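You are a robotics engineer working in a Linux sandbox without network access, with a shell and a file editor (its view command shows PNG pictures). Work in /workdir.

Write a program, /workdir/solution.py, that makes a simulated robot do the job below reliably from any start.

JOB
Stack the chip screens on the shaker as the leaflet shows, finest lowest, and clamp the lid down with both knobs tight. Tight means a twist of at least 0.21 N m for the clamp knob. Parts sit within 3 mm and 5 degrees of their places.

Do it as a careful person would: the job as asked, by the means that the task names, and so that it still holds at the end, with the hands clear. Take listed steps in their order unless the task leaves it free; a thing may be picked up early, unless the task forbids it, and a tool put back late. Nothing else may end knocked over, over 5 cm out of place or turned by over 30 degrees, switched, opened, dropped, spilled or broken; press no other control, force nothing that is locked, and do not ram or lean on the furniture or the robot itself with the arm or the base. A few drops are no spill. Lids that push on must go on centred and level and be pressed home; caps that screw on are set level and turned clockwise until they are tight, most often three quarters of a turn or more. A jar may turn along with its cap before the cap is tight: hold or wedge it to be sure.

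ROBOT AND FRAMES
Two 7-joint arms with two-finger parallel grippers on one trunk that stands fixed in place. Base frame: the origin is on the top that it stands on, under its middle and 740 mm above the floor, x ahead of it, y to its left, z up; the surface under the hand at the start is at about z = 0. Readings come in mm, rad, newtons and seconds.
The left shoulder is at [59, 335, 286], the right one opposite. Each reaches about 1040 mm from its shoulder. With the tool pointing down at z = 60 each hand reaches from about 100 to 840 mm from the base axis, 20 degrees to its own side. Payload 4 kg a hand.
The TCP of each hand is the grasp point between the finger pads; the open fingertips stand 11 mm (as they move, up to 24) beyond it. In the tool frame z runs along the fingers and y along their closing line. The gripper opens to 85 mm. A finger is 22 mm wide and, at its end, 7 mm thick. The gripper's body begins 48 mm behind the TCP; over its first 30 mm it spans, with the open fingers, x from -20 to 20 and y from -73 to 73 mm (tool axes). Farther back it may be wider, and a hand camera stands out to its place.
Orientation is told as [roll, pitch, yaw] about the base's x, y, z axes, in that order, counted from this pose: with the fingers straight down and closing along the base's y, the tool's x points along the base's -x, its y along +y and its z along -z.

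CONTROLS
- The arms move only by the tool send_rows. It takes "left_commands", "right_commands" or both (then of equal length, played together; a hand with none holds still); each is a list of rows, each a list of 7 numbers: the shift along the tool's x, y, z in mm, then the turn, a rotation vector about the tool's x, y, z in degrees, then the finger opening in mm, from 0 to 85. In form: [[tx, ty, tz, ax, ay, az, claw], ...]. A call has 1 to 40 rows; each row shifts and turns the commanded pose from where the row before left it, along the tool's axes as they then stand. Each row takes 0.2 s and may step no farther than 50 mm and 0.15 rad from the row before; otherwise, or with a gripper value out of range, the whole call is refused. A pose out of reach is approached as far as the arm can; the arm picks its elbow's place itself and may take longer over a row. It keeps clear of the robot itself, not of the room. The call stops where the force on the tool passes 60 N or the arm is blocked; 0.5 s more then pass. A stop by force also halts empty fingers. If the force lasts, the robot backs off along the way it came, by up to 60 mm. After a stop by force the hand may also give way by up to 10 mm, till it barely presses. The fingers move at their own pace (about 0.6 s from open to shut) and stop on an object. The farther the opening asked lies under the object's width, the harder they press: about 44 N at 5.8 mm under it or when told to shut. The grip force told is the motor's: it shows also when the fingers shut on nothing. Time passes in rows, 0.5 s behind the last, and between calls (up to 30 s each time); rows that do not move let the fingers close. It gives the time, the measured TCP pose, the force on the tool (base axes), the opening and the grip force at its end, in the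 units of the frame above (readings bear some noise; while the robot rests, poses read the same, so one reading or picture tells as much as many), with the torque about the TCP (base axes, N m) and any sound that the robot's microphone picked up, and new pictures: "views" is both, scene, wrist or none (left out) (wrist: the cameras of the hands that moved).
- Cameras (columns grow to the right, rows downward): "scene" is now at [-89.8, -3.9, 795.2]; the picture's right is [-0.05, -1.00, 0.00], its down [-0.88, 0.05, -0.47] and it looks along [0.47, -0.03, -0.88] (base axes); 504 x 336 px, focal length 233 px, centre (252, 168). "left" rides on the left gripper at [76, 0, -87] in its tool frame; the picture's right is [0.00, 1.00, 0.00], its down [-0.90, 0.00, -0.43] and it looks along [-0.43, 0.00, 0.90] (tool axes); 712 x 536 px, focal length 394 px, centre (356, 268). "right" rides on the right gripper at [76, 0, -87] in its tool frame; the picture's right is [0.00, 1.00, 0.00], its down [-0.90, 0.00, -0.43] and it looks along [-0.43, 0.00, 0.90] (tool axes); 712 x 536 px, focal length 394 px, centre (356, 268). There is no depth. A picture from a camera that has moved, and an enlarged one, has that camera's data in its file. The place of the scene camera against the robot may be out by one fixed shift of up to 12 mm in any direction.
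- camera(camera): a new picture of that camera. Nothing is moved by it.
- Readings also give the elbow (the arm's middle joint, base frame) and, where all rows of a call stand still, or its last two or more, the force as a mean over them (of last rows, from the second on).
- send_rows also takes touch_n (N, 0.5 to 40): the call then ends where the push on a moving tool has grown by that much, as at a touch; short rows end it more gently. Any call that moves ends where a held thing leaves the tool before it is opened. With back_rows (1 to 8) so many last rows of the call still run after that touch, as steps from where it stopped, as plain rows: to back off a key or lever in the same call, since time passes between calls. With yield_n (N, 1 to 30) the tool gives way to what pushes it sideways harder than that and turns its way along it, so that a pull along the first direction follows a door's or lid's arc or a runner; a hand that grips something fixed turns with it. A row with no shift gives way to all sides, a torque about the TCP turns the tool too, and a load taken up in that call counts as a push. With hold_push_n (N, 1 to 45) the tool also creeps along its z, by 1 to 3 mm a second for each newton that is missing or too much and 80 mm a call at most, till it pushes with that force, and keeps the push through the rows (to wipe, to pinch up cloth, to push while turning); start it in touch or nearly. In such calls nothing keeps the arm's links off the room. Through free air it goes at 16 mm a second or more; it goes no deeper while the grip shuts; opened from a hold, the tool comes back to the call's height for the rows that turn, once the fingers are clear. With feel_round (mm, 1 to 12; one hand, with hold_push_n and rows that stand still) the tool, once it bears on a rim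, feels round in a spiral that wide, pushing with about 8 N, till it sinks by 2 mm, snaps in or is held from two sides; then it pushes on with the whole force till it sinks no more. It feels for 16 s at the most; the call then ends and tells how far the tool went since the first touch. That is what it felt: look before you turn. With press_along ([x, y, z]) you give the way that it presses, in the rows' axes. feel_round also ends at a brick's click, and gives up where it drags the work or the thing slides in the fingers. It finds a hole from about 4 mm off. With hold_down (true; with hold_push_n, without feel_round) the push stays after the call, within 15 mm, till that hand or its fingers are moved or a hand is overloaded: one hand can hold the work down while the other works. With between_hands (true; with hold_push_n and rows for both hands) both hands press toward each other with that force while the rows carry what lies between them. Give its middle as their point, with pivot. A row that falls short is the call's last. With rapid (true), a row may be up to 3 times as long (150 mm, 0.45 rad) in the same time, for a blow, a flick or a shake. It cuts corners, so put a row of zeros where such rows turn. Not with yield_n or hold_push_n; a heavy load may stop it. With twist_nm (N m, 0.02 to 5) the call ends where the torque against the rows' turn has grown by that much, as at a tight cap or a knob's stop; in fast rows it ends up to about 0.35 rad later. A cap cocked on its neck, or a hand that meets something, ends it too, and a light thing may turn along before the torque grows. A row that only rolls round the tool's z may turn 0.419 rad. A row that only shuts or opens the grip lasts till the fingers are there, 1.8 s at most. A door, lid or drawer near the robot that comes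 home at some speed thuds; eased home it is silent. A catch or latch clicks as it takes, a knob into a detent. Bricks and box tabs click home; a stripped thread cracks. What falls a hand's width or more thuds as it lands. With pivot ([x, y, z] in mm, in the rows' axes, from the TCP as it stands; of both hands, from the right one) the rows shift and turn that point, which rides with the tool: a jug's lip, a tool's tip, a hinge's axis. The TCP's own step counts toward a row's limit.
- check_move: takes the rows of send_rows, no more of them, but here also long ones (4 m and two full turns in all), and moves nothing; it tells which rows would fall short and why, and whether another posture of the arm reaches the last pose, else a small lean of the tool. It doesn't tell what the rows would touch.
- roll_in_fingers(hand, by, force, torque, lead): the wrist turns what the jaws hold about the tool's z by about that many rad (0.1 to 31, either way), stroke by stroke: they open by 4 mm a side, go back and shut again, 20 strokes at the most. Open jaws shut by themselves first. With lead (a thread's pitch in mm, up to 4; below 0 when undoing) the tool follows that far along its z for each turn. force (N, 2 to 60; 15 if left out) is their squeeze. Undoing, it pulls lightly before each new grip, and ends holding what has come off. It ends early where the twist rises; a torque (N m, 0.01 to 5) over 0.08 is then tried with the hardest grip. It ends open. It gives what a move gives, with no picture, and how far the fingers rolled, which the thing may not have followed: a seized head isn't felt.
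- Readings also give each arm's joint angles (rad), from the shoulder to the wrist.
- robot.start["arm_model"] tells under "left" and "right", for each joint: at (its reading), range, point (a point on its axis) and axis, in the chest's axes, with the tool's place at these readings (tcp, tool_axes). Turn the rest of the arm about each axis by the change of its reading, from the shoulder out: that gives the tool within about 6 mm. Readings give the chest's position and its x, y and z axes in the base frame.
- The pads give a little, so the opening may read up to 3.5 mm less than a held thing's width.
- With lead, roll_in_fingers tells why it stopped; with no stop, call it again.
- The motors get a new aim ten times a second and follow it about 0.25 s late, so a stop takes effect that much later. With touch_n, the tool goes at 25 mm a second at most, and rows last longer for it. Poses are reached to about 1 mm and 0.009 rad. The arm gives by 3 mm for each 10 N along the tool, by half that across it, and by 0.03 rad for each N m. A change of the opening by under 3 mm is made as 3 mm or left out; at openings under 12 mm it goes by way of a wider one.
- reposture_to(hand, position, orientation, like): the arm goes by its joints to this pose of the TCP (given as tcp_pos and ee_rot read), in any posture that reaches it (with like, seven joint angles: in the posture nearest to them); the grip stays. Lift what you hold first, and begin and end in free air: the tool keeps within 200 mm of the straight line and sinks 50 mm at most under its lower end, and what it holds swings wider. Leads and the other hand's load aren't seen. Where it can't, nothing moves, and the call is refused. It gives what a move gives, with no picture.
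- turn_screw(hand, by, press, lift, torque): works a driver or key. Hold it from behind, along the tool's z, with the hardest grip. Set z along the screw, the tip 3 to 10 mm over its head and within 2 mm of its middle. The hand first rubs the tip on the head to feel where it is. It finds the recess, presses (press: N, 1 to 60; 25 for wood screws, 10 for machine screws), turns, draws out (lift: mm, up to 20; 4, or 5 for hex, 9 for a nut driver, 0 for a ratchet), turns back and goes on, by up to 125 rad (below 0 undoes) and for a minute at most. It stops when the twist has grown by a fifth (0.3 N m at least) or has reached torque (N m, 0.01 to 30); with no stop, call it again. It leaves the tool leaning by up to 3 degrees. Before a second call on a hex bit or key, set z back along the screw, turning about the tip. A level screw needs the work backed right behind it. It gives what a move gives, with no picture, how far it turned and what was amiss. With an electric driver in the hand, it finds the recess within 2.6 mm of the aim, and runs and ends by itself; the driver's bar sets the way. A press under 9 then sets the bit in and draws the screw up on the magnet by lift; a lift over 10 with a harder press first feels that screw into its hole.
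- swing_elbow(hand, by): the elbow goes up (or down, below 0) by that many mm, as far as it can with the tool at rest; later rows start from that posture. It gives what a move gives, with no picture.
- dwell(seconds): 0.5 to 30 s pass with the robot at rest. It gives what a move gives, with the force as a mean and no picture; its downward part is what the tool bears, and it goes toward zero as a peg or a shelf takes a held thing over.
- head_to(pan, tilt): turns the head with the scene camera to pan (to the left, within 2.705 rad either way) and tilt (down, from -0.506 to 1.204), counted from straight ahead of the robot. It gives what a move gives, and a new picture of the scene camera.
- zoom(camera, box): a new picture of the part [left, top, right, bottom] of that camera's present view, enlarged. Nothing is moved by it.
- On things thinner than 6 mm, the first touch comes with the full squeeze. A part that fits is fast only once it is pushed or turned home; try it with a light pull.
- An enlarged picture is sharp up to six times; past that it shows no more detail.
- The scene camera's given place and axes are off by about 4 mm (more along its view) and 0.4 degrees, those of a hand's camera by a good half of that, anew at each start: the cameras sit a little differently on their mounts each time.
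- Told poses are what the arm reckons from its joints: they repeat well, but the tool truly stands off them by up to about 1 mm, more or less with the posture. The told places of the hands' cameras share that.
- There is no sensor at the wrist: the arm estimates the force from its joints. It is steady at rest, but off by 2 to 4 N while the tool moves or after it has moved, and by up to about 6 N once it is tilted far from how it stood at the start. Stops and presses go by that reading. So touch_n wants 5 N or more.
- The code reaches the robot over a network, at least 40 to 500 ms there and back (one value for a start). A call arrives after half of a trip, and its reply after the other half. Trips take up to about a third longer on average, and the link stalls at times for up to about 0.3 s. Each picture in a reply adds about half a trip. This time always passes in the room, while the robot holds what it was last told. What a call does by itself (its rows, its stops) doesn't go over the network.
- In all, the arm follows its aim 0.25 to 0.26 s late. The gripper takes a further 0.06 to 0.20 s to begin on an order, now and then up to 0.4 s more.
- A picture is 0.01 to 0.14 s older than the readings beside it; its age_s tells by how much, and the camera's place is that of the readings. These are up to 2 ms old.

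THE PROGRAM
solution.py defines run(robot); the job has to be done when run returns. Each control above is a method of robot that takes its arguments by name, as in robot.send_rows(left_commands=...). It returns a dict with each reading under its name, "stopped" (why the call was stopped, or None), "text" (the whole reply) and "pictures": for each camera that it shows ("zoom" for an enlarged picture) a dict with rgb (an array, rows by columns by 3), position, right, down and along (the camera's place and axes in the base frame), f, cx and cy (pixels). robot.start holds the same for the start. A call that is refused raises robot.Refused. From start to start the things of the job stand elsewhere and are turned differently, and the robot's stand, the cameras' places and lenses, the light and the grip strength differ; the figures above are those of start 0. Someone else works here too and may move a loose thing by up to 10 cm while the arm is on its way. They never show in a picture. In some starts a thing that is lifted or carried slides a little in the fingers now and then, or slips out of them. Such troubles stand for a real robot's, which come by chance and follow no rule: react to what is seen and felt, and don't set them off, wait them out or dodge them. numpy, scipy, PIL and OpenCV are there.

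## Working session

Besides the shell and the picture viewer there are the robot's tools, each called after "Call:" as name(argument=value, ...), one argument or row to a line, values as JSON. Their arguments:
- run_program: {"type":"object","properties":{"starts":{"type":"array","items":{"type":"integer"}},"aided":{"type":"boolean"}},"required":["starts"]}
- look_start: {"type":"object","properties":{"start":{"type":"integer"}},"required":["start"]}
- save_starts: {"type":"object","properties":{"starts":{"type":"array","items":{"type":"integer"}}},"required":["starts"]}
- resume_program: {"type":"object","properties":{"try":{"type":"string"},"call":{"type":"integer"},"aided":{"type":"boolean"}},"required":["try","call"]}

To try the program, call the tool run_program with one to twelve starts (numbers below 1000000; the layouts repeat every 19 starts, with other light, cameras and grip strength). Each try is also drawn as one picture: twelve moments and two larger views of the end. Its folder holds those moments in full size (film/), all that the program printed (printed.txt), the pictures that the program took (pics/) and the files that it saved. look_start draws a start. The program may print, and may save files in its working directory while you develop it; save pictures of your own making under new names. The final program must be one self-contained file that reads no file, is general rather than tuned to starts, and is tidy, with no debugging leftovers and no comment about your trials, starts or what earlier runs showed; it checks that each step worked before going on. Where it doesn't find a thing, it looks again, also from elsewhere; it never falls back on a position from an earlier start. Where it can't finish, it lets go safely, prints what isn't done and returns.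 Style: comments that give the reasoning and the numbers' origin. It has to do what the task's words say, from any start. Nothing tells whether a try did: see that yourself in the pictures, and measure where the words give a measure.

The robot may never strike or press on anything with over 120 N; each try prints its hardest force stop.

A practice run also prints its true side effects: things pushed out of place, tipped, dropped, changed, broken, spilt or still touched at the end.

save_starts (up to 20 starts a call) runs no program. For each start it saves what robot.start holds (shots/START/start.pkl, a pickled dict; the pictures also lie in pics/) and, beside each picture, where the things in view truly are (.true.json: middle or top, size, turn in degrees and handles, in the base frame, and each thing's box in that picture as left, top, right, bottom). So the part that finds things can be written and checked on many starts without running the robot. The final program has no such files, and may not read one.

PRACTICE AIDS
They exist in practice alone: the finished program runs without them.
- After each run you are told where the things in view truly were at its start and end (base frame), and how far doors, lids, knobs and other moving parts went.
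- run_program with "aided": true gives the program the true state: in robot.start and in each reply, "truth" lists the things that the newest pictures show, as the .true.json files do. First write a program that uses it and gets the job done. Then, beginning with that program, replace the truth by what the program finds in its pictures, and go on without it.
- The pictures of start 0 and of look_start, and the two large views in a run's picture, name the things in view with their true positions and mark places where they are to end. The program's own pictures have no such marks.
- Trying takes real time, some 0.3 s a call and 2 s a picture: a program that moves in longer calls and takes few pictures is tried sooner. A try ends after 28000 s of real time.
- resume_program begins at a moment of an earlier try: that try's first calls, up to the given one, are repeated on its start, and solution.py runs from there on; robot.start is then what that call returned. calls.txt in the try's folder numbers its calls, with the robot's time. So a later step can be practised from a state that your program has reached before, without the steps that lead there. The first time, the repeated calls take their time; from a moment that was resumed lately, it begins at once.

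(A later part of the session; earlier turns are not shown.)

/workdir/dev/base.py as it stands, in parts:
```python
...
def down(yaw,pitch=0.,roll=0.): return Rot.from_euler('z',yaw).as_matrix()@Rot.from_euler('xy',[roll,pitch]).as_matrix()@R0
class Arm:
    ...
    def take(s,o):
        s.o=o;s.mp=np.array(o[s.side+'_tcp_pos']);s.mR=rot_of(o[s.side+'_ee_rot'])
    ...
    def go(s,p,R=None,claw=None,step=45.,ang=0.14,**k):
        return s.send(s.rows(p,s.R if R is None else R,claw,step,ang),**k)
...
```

Call:
run_program(
  starts=[1],
  aided=true,
)

```text
start 1: the program ran to its end; ended at 21 s after 19 calls; force stops 0; side effects: none; picture: runs/003_start1/film.png
truly, at the start (base frame, mm): catch pan middle [546.0, 64.0, 18.0], turned 104.0 degrees; blue screen middle [193.0, -586.0, 18.0], turned 29.0 degrees; green screen middle [304.0, 16.0, 18.0], turned -72.0 degrees; yellow screen middle [400.0, -574.0, 18.0], turned -99.0 degrees; red screen middle [207.0, 220.0, 18.0], turned -124.0 degrees; screen lid middle [428.0, -377.0, 15.0], turned 81.0 degrees; clamp bar middle [200.0, -118.0, 6.0], turned 90.0 degrees; nylon washer middle [284.0, -251.0, 3.0], turned -4.0 degrees; nylon washer middle [318.0, -115.0, 3.0], turned 37.0 degrees; clamp knob middle [120.0, -253.0, 10.0], turned -29.0 degrees; clamp knob middle [301.0, -330.0, 10.0], turned -111.0 degrees; leaflet middle [634.0, -385.0, 133.0], turned -90.0 degrees
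truly, at the end (base frame, mm): catch pan middle [546.0, 64.0, 18.0], turned 104.0 degrees; blue screen middle [193.0, -586.0, 18.0], turned 29.0 degrees; green screen middle [304.0, 16.0, 18.0], turned -72.0 degrees; yellow screen middle [400.0, -574.0, 18.0], turned -99.0 degrees; red screen middle [207.0, 220.0, 18.0], turned -124.0 degrees; screen lid middle [428.0, -377.0, 15.0], turned 81.0 degrees; clamp bar middle [200.0, -118.0, 6.0], turned 90.0 degrees; nylon washer middle [284.0, -251.0, 3.0], turned -4.0 degrees; nylon washer middle [318.0, -115.0, 3.0], turned 37.0 degrees; clamp knob middle [120.0, -253.0, 10.0], turned -29.0 degrees; clamp knob middle [301.0, -330.0, 10.0], turned -111.0 degrees; leaflet middle [634.0, -385.0, 133.0], turned -90.0 degrees
5.0], 'yaw': -90.0, 'tilt': 0, 'foot_top_z': [0.0, 265.0]}]
t: 4.4
left_tcp_pos: [366.7, 83.4, 378.3]
left_ee_rot: [0.0, -0.002, 0.0]
left_force: [0.1, -0.3, 0.0]
left_torque: [-0.02, -0.02, -0.05]
left_gripper_width: 85.2
left_finger_force: 0.0
left_joint angles: [0.464, 0.202, -0.269, 1.41, 0.054, 1.536, 2.414]
left_elbow: [137.1, 298.1, 698.0]
right_tcp_pos: [400.0, -234.2, 300.0]
right_ee_rot: [-0.003, 0.007, 0.002]
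right_force: [0.5, -0.4, 0.4]
right_torque: [-0.12, -0.12, 0.04]
right_gripper_width: 85.2
right_finger_force: 0.0
right_joint angles: [-0.726, 0.536, -1.531, 1.714, 0.538, 1.435, 2.26]
right_elbow: [208.8, -477.9, 651.0]
right joints allow a turn about the tool's z of: [5.76, -1.396]
chest position: [0.0, 0.0, 285.8]
chest axes: [[1.0, 0.0001, 0.0], [-0.0001, 1.0, 0.0], [0.0, 0.0, 1.0]]
head pan, tilt: [-0.529, 1.035]
[{'name': 'catch pan', 'centre': [546.0, 64.0, 18.0], 'size': [120.0, 120.0, 36.0], 'yaw': 104.0, 'tilt': 0, 'foot_top_z': [0.0, 36.0]}, {'name': 'blue screen', 'centre': [193.0, -586.0, 18.0], 'size': [120.0, 120.0, 36.0], 'yaw': 29.0, 'tilt': 0, 'foot_top_z': [0.0, 36.0]}, {'name': 'green screen', 'centre': [304.0, 16.0, 18.0], 'size': [120.0, 120.0, 36.0], 'yaw': -72.0, 'tilt': 0, 'foot_top_z': [0.0, 36.0]}, {'name': 'yellow screen', 'centre': [400.0, -574.0, 18.0], 'size': [120.0, 120.0, 36.0], 'yaw': -99.0, 'tilt': 0, 'foot_top_z': [0.0, 36.0]}, {'name': 'red screen', 'centre': [207.0, 220.0, 18.0], 'size': [120.0, 120.0, 36.0], 'yaw': -124.0, 'tilt': 0, 'foot_top_z': [0.0, 36.0]}, {'name': 'screen lid', 'centre': [428.0, -377.0, 15.0], 'size': [120.0, 120.0, 30.0], 'yaw': 81.0, 'tilt': 0, 'foot_top_z': [0.0, 30.0]}, {'name': 'clamp bar', 'centre': [200.0, -118.0, 6.0], 'size': [196.0, 26.0, 12.0], 'yaw': 90.0, 'tilt': 0, 'foot_top_z': [0.0, 12.0]}, {'name': 'nylon washer', 'centre': [284.0, -251.0, 3.0], 'size': [24.0, 24.0, 6.0], 'yaw': -4.0, 'tilt': 0, 'foot_top_z': [0.0, 6.0]}, {'name': 'nylon washer', 'centre': [318.0, -115.0, 3.0], 'size': [24.0, 24.0, 6.0], 'yaw': 37.0, 'tilt': 0, 'foot_top_z': [0.0, 6.0]}, {'name': 'clamp knob', 'centre': [120.0, -253.0, 10.0], 'size': [33.0, 33.0, 20.0], 'yaw': -29.0, 'tilt': 0, 'foot_top_z': [0.0, 20.0]}, {'name':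 'clamp knob', 'centre': [301.0, -330.0, 10.0], 'size': [33.0, 33.0, 20.0], 'yaw': -111.0, 'tilt': 0, 'foot_top_z': [0.0, 20.0]}, {'name': 'leaflet', 'centre': [634.0, -385.0, 133.0], 'size': [420.0, 193.0, 265.0], 'yaw': -90.0, 'tilt': 0, 'foot_top_z': [0.0, 265.0]}]
```

```bash
cd /workdir; ls runs/003_start1 runs/003_start1/pics; cat runs/003_start1/calls.txt
```

```text
runs/003_start1:
calls.txt
film
film.png
pics
printed.txt
solution.py

runs/003_start1/pics:
000_left.json
000_left.png
000_right.json
000_right.png
000_scene.json
000_scene.png
001_right.json
001_right.png
002_zoom.json
002_zoom.png
003_zoom.json
003_zoom.png
004_zoom.json
004_zoom.png
005_zoom.json
005_zoom.png
006_zoom.json
006_zoom.png
007_zoom.json
007_zoom.png
008_right.json
008_right.png
008_scene.json
008_scene.png
009_right.json
009_right.png
010_zoom.json
010_zoom.png
012_right.json
012_right.png
013_zoom.json
013_zoom.png
014_right.json
014_right.png
016_right.json
016_right.png
020_right.json
020_right.png
021_right.json
021_right.png
1 1.5 s send_rows
2 1.6 s zoom
3 1.8 s zoom
4 2.0 s zoom
5 2.2 s zoom
6 2.4 s zoom
7 2.6 s zoom
8 4.4 s send_rows
9 5.9 s send_rows
10 6.1 s zoom
11 7.4 s send_rows
12 9.2 s send_rows
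13 9.3 s zoom
14 11.4 s send_rows
15 12.8 s send_rows
16 14.5 s send_rows
17 17.3 s send_rows
18 18.7 s send_rows
19 20.4 s send_rows
```

```bash
cd /workdir; cat > dev/mont.py <<'EOF'
import sys
from PIL import Image
def mont(out,files,cols=2,rot=0,w=None):
    ims=[Image.open(f).convert('RGB').rotate(rot,expand=True) for f in files]
    if w: ims=[i.resize((w,int(i.height*w/i.width)),Image.LANCZOS) for i in ims]
    W=max(i.width for i in ims);H=max(i.height for i in ims)
    M=Image.new('RGB',(W*cols,H*((len(ims)+cols-1)//cols)))
    for k,i in enumerate(ims): M.paste(i,((k%cols)*W,(k//cols)*H))
    M.save(out);print(M.size)
if __name__=='__main__':
    mont(sys.argv[1],sys.argv[5:],int(sys.argv[2]),int(sys.argv[3]),int(sys.argv[4]) or None)
EOF
P=runs/003_start1/pics; python3 dev/mont.py pics/a.png 3 180 0 $P/007_zoom.png $P/006_zoom.png $P/005_zoom.png $P/004_zoom.png $P/003_zoom.png $P/002_zoom.png; python3 dev/mont.py pics/b.png 2 180 0 $P/001_right.png $P/008_right.png $P/009_right.png $P/010_zoom.png; python3 dev/mont.py pics/c.png 2 0 0 $P/012_right.png $P/013_zoom.png $P/014_right.png $P/016_right.png $P/020_right.png $P/021_right.png; cat $P/010_zoom.json
```

```text
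(2136, 1072)
(1424, 1072)
(1424, 1608)
{"position": [202.1, -235.7, 360.0], "right": [-0.0008, 1.0, 0.0004], "down": [0.7345, 0.0003, 0.6786], "along": [0.6786, 0.0007, -0.7345], "f": 843.9, "cx": 356.0, "cy": 360.2, "age_s": 0.028}
```

View /workdir/pics/a.png

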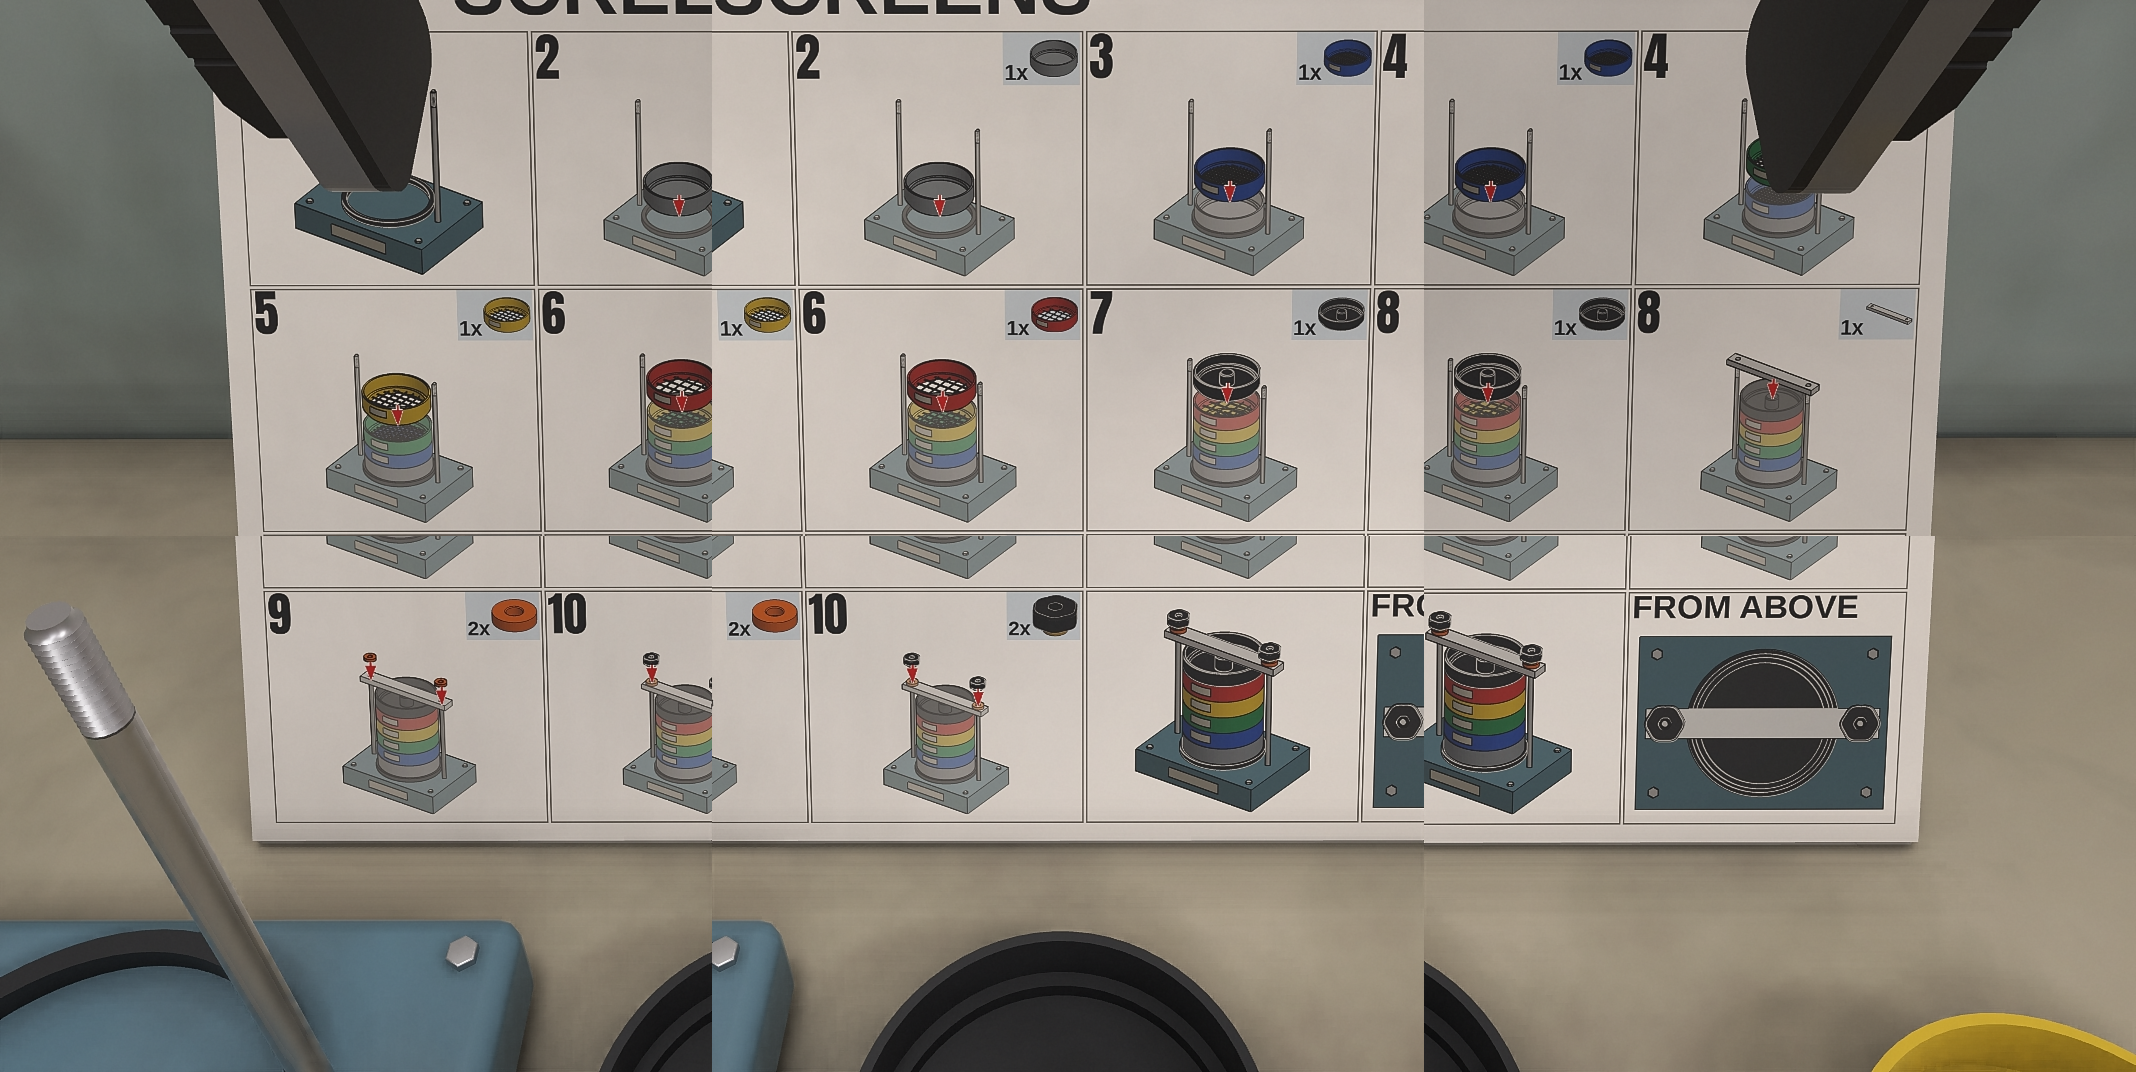

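View /workdir/pics/b.png

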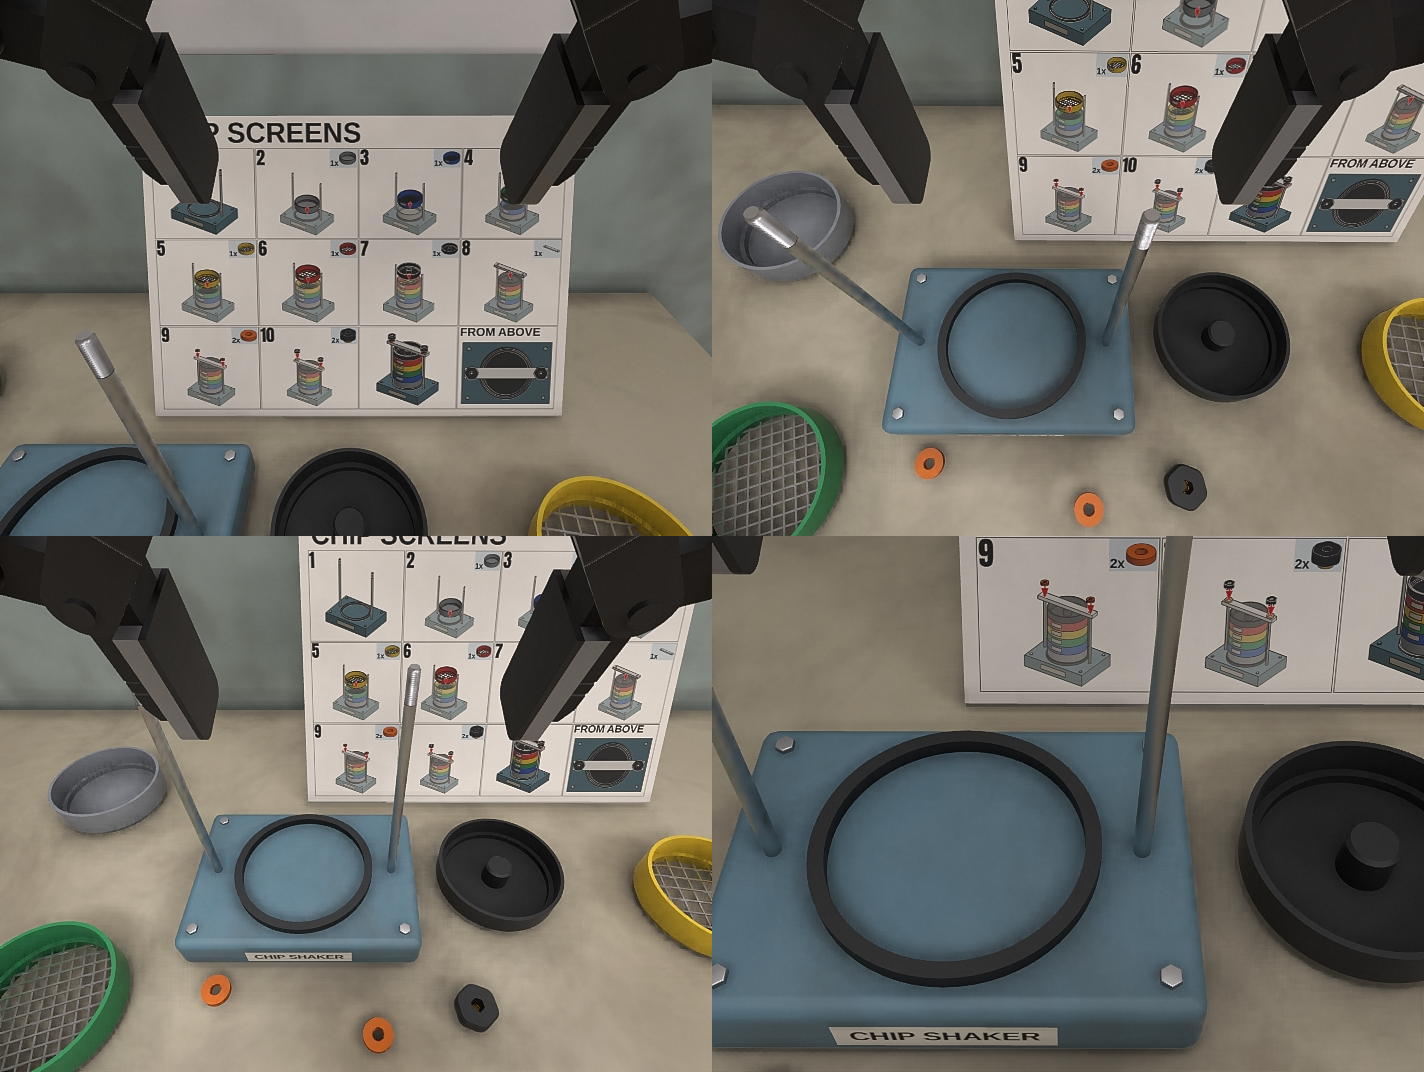

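View /workdir/pics/c.png

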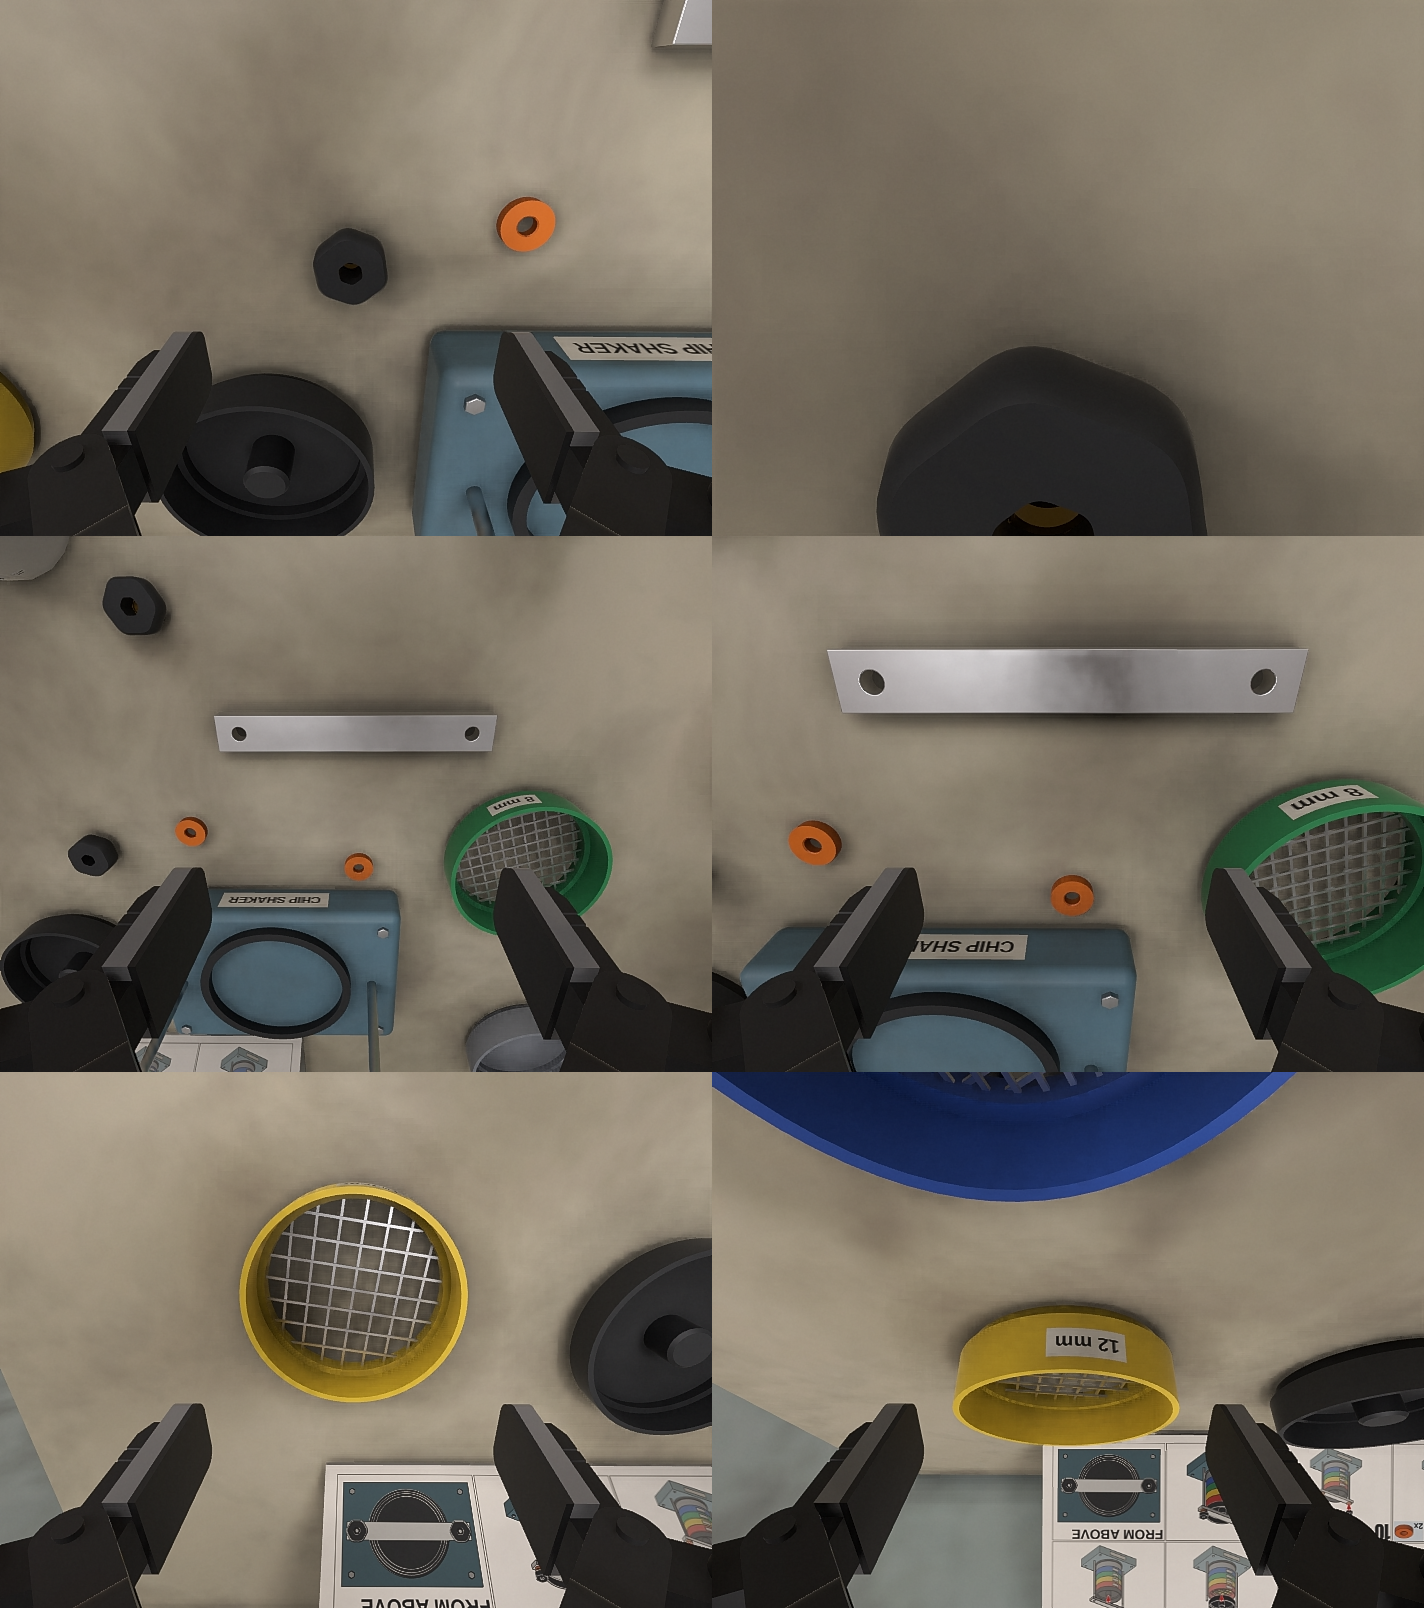

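```bash
cd /workdir; cat > dev/vis.py <<'EOF'
import numpy as np, json, cv2
from PIL import Image
def load(path):
    d=json.load(open(path+'.json'))
    for k in('position','right','down','along'): d[k]=np.array(d[k],float)
    d['rgb']=np.array(Image.open(path+'.png').convert('RGB'));return d
def ray(c,u,v):
    d=c['along']+c['right']*(u-c['cx'])/c['f']+c['down']*(v-c['cy'])/c['f'];return d/np.linalg.norm(d)
def onz(c,u,v,z):
    d=ray(c,u,v);return c['position']+d*(z-c['position'][2])/d[2]
def proj(c,P):
    q=np.asarray(P,float)-c['position'];z=q@c['along']
    return np.stack([c['cx']+c['f']*(q@c['right'])/z,c['cy']+c['f']*(q@c['down'])/z],-1)
def tri(obs):
    A=np.zeros((3,3));b=np.zeros(3)
    for c,u,v in obs:
        d=ray(c,u,v);M=np.eye(3)-np.outer(d,d);A+=M;b+=M@c['position']
    return np.linalg.solve(A,b)
EOF
cat > /tmp/t.py <<'EOF'
import sys;sys.path.insert(0,'/workdir/dev')
from vis import *
np.set_printoptions(precision=1,suppress=True)
P='runs/003_start1/pics/'
a=load(P+'008_right');b=load(P+'009_right');c=load(P+'001_right');e=load(P+'014_right');z=load(P+'000_right')
A=lambda u,v:(a,712-(u-712),536-v);B=lambda u,v:(b,712-u,536-(v-536));C=lambda u,v:(c,712-u,536-v);E=lambda u,v:(e,u,v-536)
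print('rod R top',tri([A(1149,214),B(414,667),C(85,339),(z,426,161)]))
print('rod L top',onz(*A(753,213),243))
print('rod R base',tri([A(1109,343),B(394,869),(z,396,124)]))
print('rod L base',tri([A(920,341),B(218,869),(z,561,124),E(372,985)]))
print('bolt FL',tri([A(897,413),B(190,928),(z,583,53),E(383,932)]))
print('bolt FR',tri([A(1118,413),B(404,928),(z,387,53)]))
print('bolt BL',tri([A(921,278),B(224,820),(z,553,183)]))
print('bolt BR',tri([A(1111,278),C(230,454),(z,383,183)]))
EOF
python3 /tmp/t.py
```

```text
rod R top [ 413.4 -268.4  247.2]
rod L top [418.  -98.8 243. ]
rod R base [ 412.7 -269.3   44.3]
rod L base [ 413.7 -103.4   43.6]
bolt FL [352.8 -95.5  44.7]
bolt FR [ 353.3 -276.2   42.2]
bolt BL [474.4 -95.2  42.1]
bolt BR [ 473.7 -276.    43. ]
```

```bash
cd /workdir; cat dev/base.py > solution.py; cat >> solution.py <<'EOF'
CAM=np.array([76.,0,-87]);ALONG=np.array([-0.431,0,0.902])
def aim(T,R,d): return np.array(T,float)-R@(CAM+ALONG*d)
def zoomat(robot,side,pic,P,half):
    q=np.array(P)-pic['position'];z=q@pic['along'];u=pic['cx']+pic['f']*(q@pic['right'])/z;v=pic['cy']+pic['f']*(q@pic['down'])/z
    h=max(half*pic['f']/z,45)
    return robot.zoom(camera=side,box=[max(0,u-h*1.33),max(0,v-h),min(712,u+h*1.33),min(536,v+h)])
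def brief(A): 
    o=A.o;s=A.side;print(o['t'],s,o[s+'_tcp_pos'],o[s+'_ee_rot'],'cmd',A.p.round(1),'F',o[s+'_force'],o[s+'_torque'],o[s+'_gripper_width'],o[s+'_finger_force'],o[s+'_joint angles'],o['stopped'])
def run(robot):
    R=Arm(robot,'right');L=Arm(robot,'left')
    S=np.array([413.5,-186,40])
    L.go([300,400,400],down(0));brief(L)
    for yaw in [0.6,0,-1.57,-3.14,-4.5,-3.14,-1.57]:
        Rm=down(yaw)
        if abs(yaw+3.14)<.01 and R.p[2]>399: pass
        p=S+Rm@np.array([10,0,-280.])
        o=R.go(p,Rm,views='wrist');brief(R)
        pic=o['pictures']['right']
        if yaw!=-3.14 or len(seen)==3:
            zoomat(robot,'right',pic,S,100)
        seen.append(yaw)
    o=R.go([330,-186,330],down(0),views='wrist')
    pic=o['pictures']['right']
    o=R.go([400,-268,300],down(0),views='wrist');pic=o['pictures']['right']
    zoomat(robot,'right',pic,[413.5,-268.5,235],20)
    o=R.go([400,-104,300],down(0),views='wrist');pic=o['pictures']['right']
    zoomat(robot,'right',pic,[413.5,-103.5,235],20)
    # gripper geometry
    R.go([330,-50,330],down(0));R.go([250,-50,200],down(0),claw=30);brief(R)
    L.go([330,330,260],down(-1.57,-1.1),views='both');brief(L)
    R.go([250,-50,200],down(-1.57),claw=30,views='both');robot.camera(camera='left')
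    R.go([250,-50,200],down(-1.57),claw=85);robot.camera(camera='left')
    R.go([250,-50,200],down(-1.57),claw=0,views='wrist');robot.camera(camera='left')
    L.go([330,300,400],down(-2.4,-0.6),views='wrist');brief(L)
    L.go([400,300,400],down(-1.57,0));
    R.go([120,-400+400-120,250],down(0));brief(R)
    for w in [0,30,85]:
        R.go([200,-230,100],down(-1.57),claw=w);R.go([200,-230,40]);brief(R)
        R.go([200,-230,0],step=2,touch_n=8);brief(R);print(R.o['text'])
        R.take(robot.dwell(seconds=0.5));brief(R)
    R.go([200,-230,200])
seen=[]
EOF
```

```text
(no output)
```

Call:
run_program(
  starts=[1],
)

```text
start 1: the program ran to its end; ended at 73 s after 44 calls; force stops 0; side effects: pressed on wallx+ with the arm or base; picture: runs/004_start1/film.png
truly, at the start (base frame, mm): catch pan middle [546.0, 64.0, 18.0], turned 104.0 degrees; blue screen middle [193.0, -586.0, 18.0], turned 29.0 degrees; green screen middle [304.0, 16.0, 18.0], turned -72.0 degrees; yellow screen middle [400.0, -574.0, 18.0], turned -99.0 degrees; red screen middle [207.0, 220.0, 18.0], turned -124.0 degrees; screen lid middle [428.0, -377.0, 15.0], turned 81.0 degrees; clamp bar middle [200.0, -118.0, 6.0], turned 90.0 degrees; nylon washer middle [284.0, -251.0, 3.0], turned -4.0 degrees; nylon washer middle [318.0, -115.0, 3.0], turned 37.0 degrees; clamp knob middle [120.0, -253.0, 10.0], turned -29.0 degrees; clamp knob middle [301.0, -330.0, 10.0], turned -111.0 degrees; leaflet middle [634.0, -385.0, 133.0], turned -90.0 degrees
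truly, at the end (base frame, mm): catch pan middle [546.0, 64.0, 18.0], turned 104.0 degrees; blue screen middle [193.0, -586.0, 18.0], turned 29.0 degrees; green screen middle [304.0, 16.0, 18.0], turned -72.0 degrees; yellow screen middle [400.0, -574.0, 18.0], turned -99.0 degrees; red screen middle [207.0, 220.0, 18.0], turned -124.0 degrees; screen lid middle [428.0, -377.0, 15.0], turned 81.0 degrees; clamp bar middle [200.0, -118.0, 6.0], turned 90.0 degrees; nylon washer middle [284.0, -251.0, 3.0], turned -4.0 degrees; nylon washer middle [318.0, -115.0, 3.0], turned 37.0 degrees; clamp knob middle [120.0, -253.0, 10.0], turned -29.0 degrees; clamp knob middle [301.0, -330.0, 10.0], turned -111.0 degrees
eft_force: [2.7, -0.8, 1.4]
left_torque: [0.25, 0.31, -0.24]
left_gripper_width: 85.2
left_finger_force: 0.1
left_joint angles: [1.602, -1.344, 0.681, 2.033, 0.639, 1.559, 3.056]
left_elbow: [80.1, 739.0, 383.9]
right_tcp_pos: [184.2, -203.5, 127.8]
right_ee_rot: [-0.005, -0.005, -1.213]
right_force: [0.1, 0.4, 0.2]
right_torque: [-0.19, -0.06, -0.06]
right_gripper_width: 30.1
right_finger_force: 0.2
right_joint angles: [-0.424, 0.377, -1.496, 2.531, 0.62, 0.688, 0.358]
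right_elbow: [191.0, -401.9, 679.1]
right joints allow a turn about the tool's z of: [4.014, -3.316]
the left upper arm leant on something, up to 99 N
chest position: [0.0, -0.2, 285.8]
chest axes: [[1.0, 0.0, 0.0001], [0.0, 1.0, 0.0006], [-0.0001, -0.0006, 1.0]]
head pan, tilt: [-0.529, 1.035]
hardest press of base, trunk or arm so far: 163 N
stops so far: 3
63.1 right [184.3, -203.4, 127.9] [-0.005, -0.005, -1.213] cmd [ 200. -230.    0.] F [0.2, 0.3, 0.2] [-0.18, -0.05, -0.06] 30.1 0.0 [-0.426, 0.377, -1.496, 2.531, 0.62, 0.689, 0.358] None
65.4 right [184.1, -204.1, 168.4] [-0.002, -0.007, -1.213] cmd [ 200. -230.   40.] F [1.0, -0.3, 0.4] [-0.24, 0.0, -0.08] 85.2 0.0 [-0.728, 0.401, -1.852, 2.443, 0.51, 0.89, 0.44] None
70.0 right [183.8, -203.9, 128.0] [0.0, -0.005, -1.211] cmd [ 200. -230.    0.] F [-1.2, 0.0, -0.6] [-0.09, -0.31, 0.03] 85.2 0.0 [-0.436, 0.36, -1.494, 2.534, 0.604, 0.674, 0.382] None
t: 70.0
left_tcp_pos: [315.8, 370.5, 325.7]
left_ee_rot: [-0.272, -0.608, -0.735]
left_force: [2.7, -0.8, 1.4]
left_torque: [0.25, 0.3, -0.24]
left_gripper_width: 85.2
left_finger_force: 0.0
left_joint angles: [1.602, -1.344, 0.681, 2.033, 0.639, 1.559, 3.056]
left_elbow: [80.1, 739.0, 383.9]
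right_tcp_pos: [183.8, -203.9, 128.0]
right_ee_rot: [0.0, -0.005, -1.211]
right_force: [-1.2, 0.0, -0.6]
right_torque: [-0.09, -0.31, 0.03]
right_gripper_width: 85.2
right_finger_force: 0.0
right_joint angles: [-0.436, 0.36, -1.494, 2.534, 0.604, 0.674, 0.382]
right_elbow: [184.0, -399.8, 681.9]
right joints allow a turn about the tool's z of: [4.014, -3.491]
the left upper arm leant on something, up to 96 N
chest position: [0.0, -0.1, 285.8]
chest axes: [[1.0, 0.0, 0.0001], [0.0, 1.0, 0.0006], [-0.0001, -0.0006, 1.0]]
head pan, tilt: [-0.529, 1.035]
hardest press of base, trunk or arm so far: 163 N
stops so far: 3
71.1 right [184.0, -203.8, 128.2] [0.0, -0.003, -1.213] cmd [ 200. -230.    0.] F [-1.2, -0.1, -0.6] [-0.08, -0.32, 0.04] 85.2 0.0 [-0.438, 0.36, -1.494, 2.534, 0.604, 0.674, 0.382] None
```

```bash
cd /workdir; grep -E "^[0-9]+\.[0-9] |STOP" runs/004_start1/printed.txt | cut -c1-260; ls runs/004_start1/pics/*.png | xargs -n1 basename | tr '\n' ' '
```

```text
2.9 left [300.0, 400.3, 399.2] [-0.005, 0.0, -0.002] cmd [300. 400. 400.] F [0.3, -1.4, 0.3] [0.25, -0.02, -0.05] 85.2 0.2 [0.901, -0.314, 0.831, 1.723, 0.227, 1.634, 3.065] None
4.5 right [405.6, -191.3, 319.6] [-0.005, 0.002, 0.604] cmd [ 405.2 -191.6  320. ] F [0.4, -0.1, -0.6] [-0.15, -0.03, -0.11] 85.2 0.0 [-0.56, 0.6, -1.574, 1.616, 0.606, 1.538, 2.705] None
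6.3 right [403.6, -185.8, 319.9] [0.002, 0.0, 0.0] cmd [ 403.5 -186.   320. ] F [0.5, 0.4, -0.8] [-0.25, -0.01, -0.17] 85.2 0.0 [-0.541, 0.475, -1.407, 1.616, 0.471, 1.454, 2.238] None
9.6 right [413.5, -176.2, 319.7] [-0.005, 0.0, -1.576] cmd [ 413.5 -176.   320. ] F [0.6, 0.7, 0.1] [-0.3, -0.07, 0.01] 85.2 0.0 [-0.283, 0.309, -0.922, 1.58, 0.246, 1.381, 0.901] None
13.0 right [423.4, -185.8, 319.9] [0.0, 0.004, -3.14] cmd [ 423.5 -186.   320. ] F [1.4, 0.3, 0.4] [-0.32, 0.11, -0.12] 85.2 0.2 [-0.093, 0.25, -0.602, 1.576, 0.147, 1.356, -0.524] None
15.9 right [415.2, -195.1, 319.6] [-0.004, 0.0, 1.782] cmd [ 415.6 -195.8  320. ] F [1.5, 1.0, 0.2] [-0.2, 0.2, -0.04] 85.2 0.1 [0.065, 0.194, -0.361, 1.616, 0.072, 1.34, -1.798] None
18.7 right [423.8, -186.1, 319.7] [0.002, -0.002, -3.136] cmd [ 423.5 -186.   320. ] F [0.5, 0.2, -0.2] [-0.21, -0.1, 0.02] 85.2 0.1 [-0.089, 0.255, -0.597, 1.573, 0.145, 1.361, -0.52] None
21.8 right [413.4, -175.4, 319.8] [0.0, 0.002, -1.573] cmd [ 413.5 -176.   320. ] F [1.4, 1.2, 0.1] [-0.41, 0.17, 0.03] 85.2 0.1 [-0.288, 0.307, -0.929, 1.585, 0.246, 1.375, 0.902] None
31.8 right [250.2, -50.4, 199.9] [-0.005, 0.0, -0.002] cmd [250. -50. 200.] F [1.0, 0.5, 0.4] [-0.24, 0.0, -0.16] 29.4 0.0 [0.119, 0.435, -1.145, 1.977, 0.464, 1.031, 1.66] None
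STOP stopped in row 10 (left hand): the arm was blocked (upper arm on something outside); the commanded pose is now the measured one
35.6 left [317.0, 357.2, 322.5] [-0.304, -0.628, -0.726] cmd [317.  357.2 322.5] F [1.6, -1.2, 0.5] [0.16, 0.1, -0.09] 85.2 0.0 [1.599, -1.342, 0.709, 2.056, 0.625, 1.499, 3.065] stopped in row 10 (left hand): the arm was blocked (upper arm on something outsid
STOP stopped in row 2 (left hand): the arm was blocked (upper arm on something outside); the commanded pose is now the measured one
44.5 left [315.2, 364.9, 325.0] [-0.279, -0.618, -0.742] cmd [315.2 364.9 325. ] F [2.4, -2.0, 1.6] [0.3, 0.33, -0.13] 85.2 0.1 [1.602, -1.346, 0.686, 2.044, 0.632, 1.538, 3.063] stopped in row 2 (left hand): the arm was blocked (upper arm on something outside
STOP stopped in row 2 (left hand): the arm was blocked (upper arm on something outside); the commanded pose is now the measured one
48.6 right [120.2, -119.6, 250.1] [-0.002, -0.003, 0.002] cmd [ 120. -120.  250.] F [2.1, 0.8, 0.3] [-0.24, 0.21, -0.05] 0.0 26.0 [0.265, -0.209, -0.826, 2.166, -0.166, 1.126, 2.138] None
52.3 right [183.0, -205.0, 132.9] [-0.002, -0.002, -1.211] cmd [ 200. -230.   40.] F [1.1, 0.3, -0.4] [-0.34, 0.03, 0.04] 0.0 25.9 [-0.333, 0.101, -1.166, 2.529, 0.171, 0.581, 0.956] None
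53.9 right [184.3, -203.4, 128.3] [-0.005, -0.005, -1.213] cmd [ 200. -230.    0.] F [0.4, 0.5, 0.5] [-0.29, -0.03, -0.11] 0.0 25.8 [-0.429, 0.419, -1.538, 2.529, 0.663, 0.723, 0.29] None
55.0 right [184.4, -203.5, 128.4] [-0.005, -0.007, -1.213] cmd [ 200. -230.    0.] F [0.4, 0.4, 0.6] [-0.28, -0.03, -0.11] 0.0 26.1 [-0.429, 0.417, -1.536, 2.529, 0.663, 0.723, 0.291] None
57.3 right [184.3, -203.8, 168.5] [-0.007, -0.009, -1.213] cmd [ 200. -230.   40.] F [0.9, 0.1, 0.9] [-0.12, -0.03, 0.05] 30.1 0.2 [-0.696, 0.424, -1.845, 2.44, 0.529, 0.908, 0.405] None
62.0 right [184.2, -203.5, 127.8] [-0.005, -0.005, -1.213] cmd [ 200. -230.    0.] F [0.1, 0.4, 0.2] [-0.19, -0.06, -0.06] 30.1 0.2 [-0.424, 0.377, -1.496, 2.531, 0.62, 0.688, 0.358] None
63.1 right [184.3, -203.4, 127.9] [-0.005, -0.005, -1.213] cmd [ 200. -230.    0.] F [0.2, 0.3, 0.2] [-0.18, -0.05, -0.06] 30.1 0.0 [-0.426, 0.377, -1.496, 2.531, 0.62, 0.689, 0.358] None
65.4 right [184.1, -204.1, 168.4] [-0.002, -0.007, -1.213] cmd [ 200. -230.   40.] F [1.0, -0.3, 0.4] [-0.24, 0.0, -0.08] 85.2 0.0 [-0.728, 0.401, -1.852, 2.443, 0.51, 0.89, 0.44] None
70.0 right [183.8, -203.9, 128.0] [0.0, -0.005, -1.211] cmd [ 200. -230.    0.] F [-1.2, 0.0, -0.6] [-0.09, -0.31, 0.03] 85.2 0.0 [-0.436, 0.36, -1.494, 2.534, 0.604, 0.674, 0.382] None
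71.1 right [184.0, -203.8, 128.2] [0.0, -0.003, -1.213] cmd [ 200. -230.    0.] F [-1.2, -0.1, -0.6] [-0.08, -0.32, 0.04] 85.2 0.0 [-0.438, 0.36, -1.494, 2.534, 0.604, 0.674, 0.382] None
000_left.png 000_right.png 000_scene.png 002_right.png 003_zoom.png 004_right.png 006_zoom.png 007_right.png 008_zoom.png 009_right.png 011_zoom.png 012_right.png 013_zoom.png 014_right.png 016_right.png 017_zoom.png 018_right.png 020_right.png 021_zoom.png 022_right.png 023_zoom.png 027_left.png 027_scene.png 028_right.png 028_scene.png 029_left.png 031_left.png 032_right.png 033_left.png 034_left.png 
```

View /workdir/runs/004_start1/film.png

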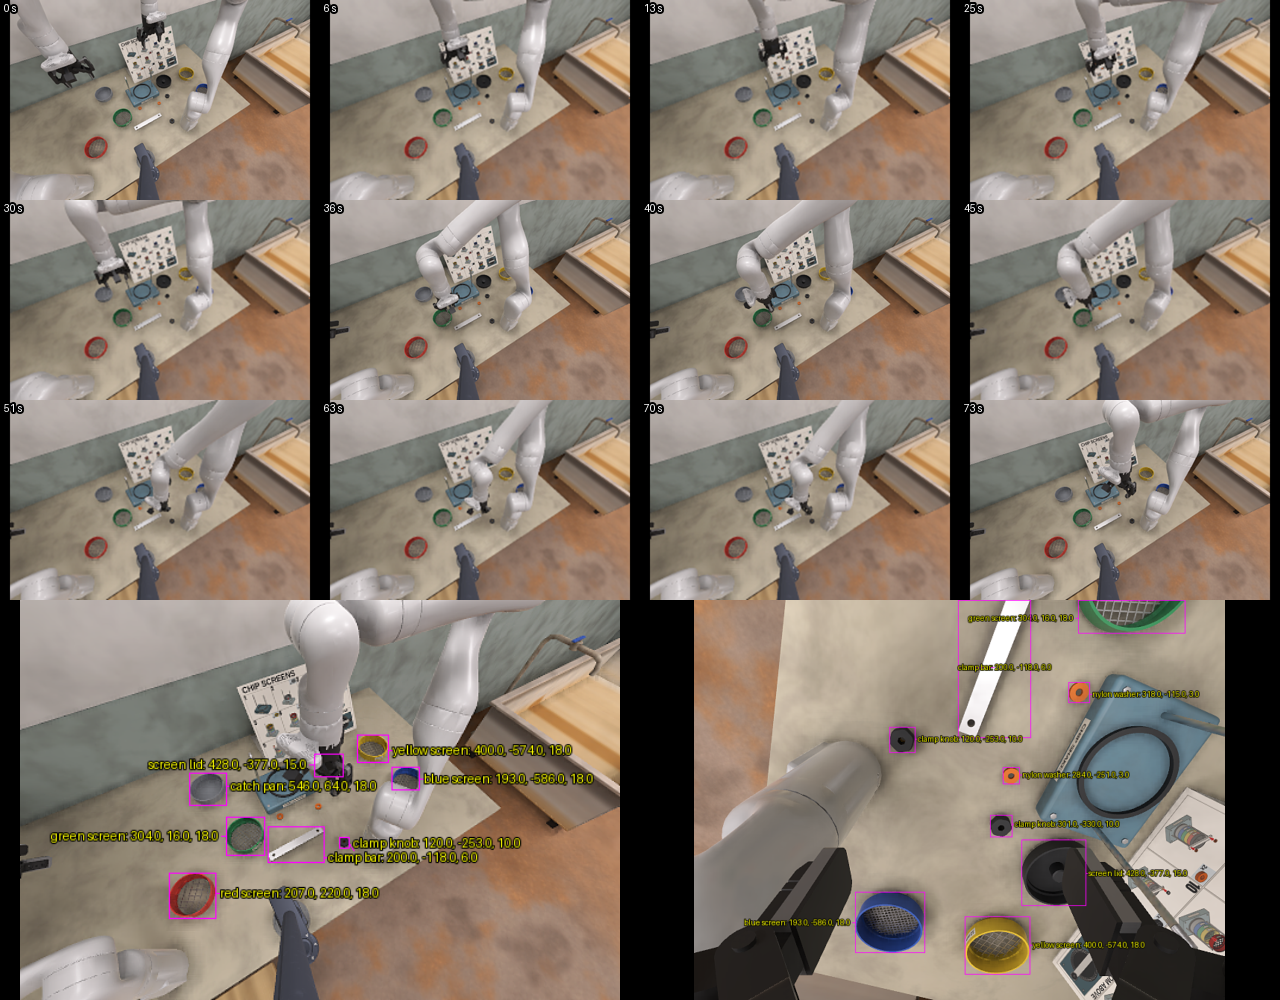

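```bash
cd /workdir; P=runs/004_start1/pics; python3 dev/mont.py pics/a.png 3 0 560 $P/029_left.png $P/033_left.png $P/008_zoom.png $P/021_zoom.png $P/023_zoom.png $P/011_zoom.png
```

```text
(1680, 842)
```

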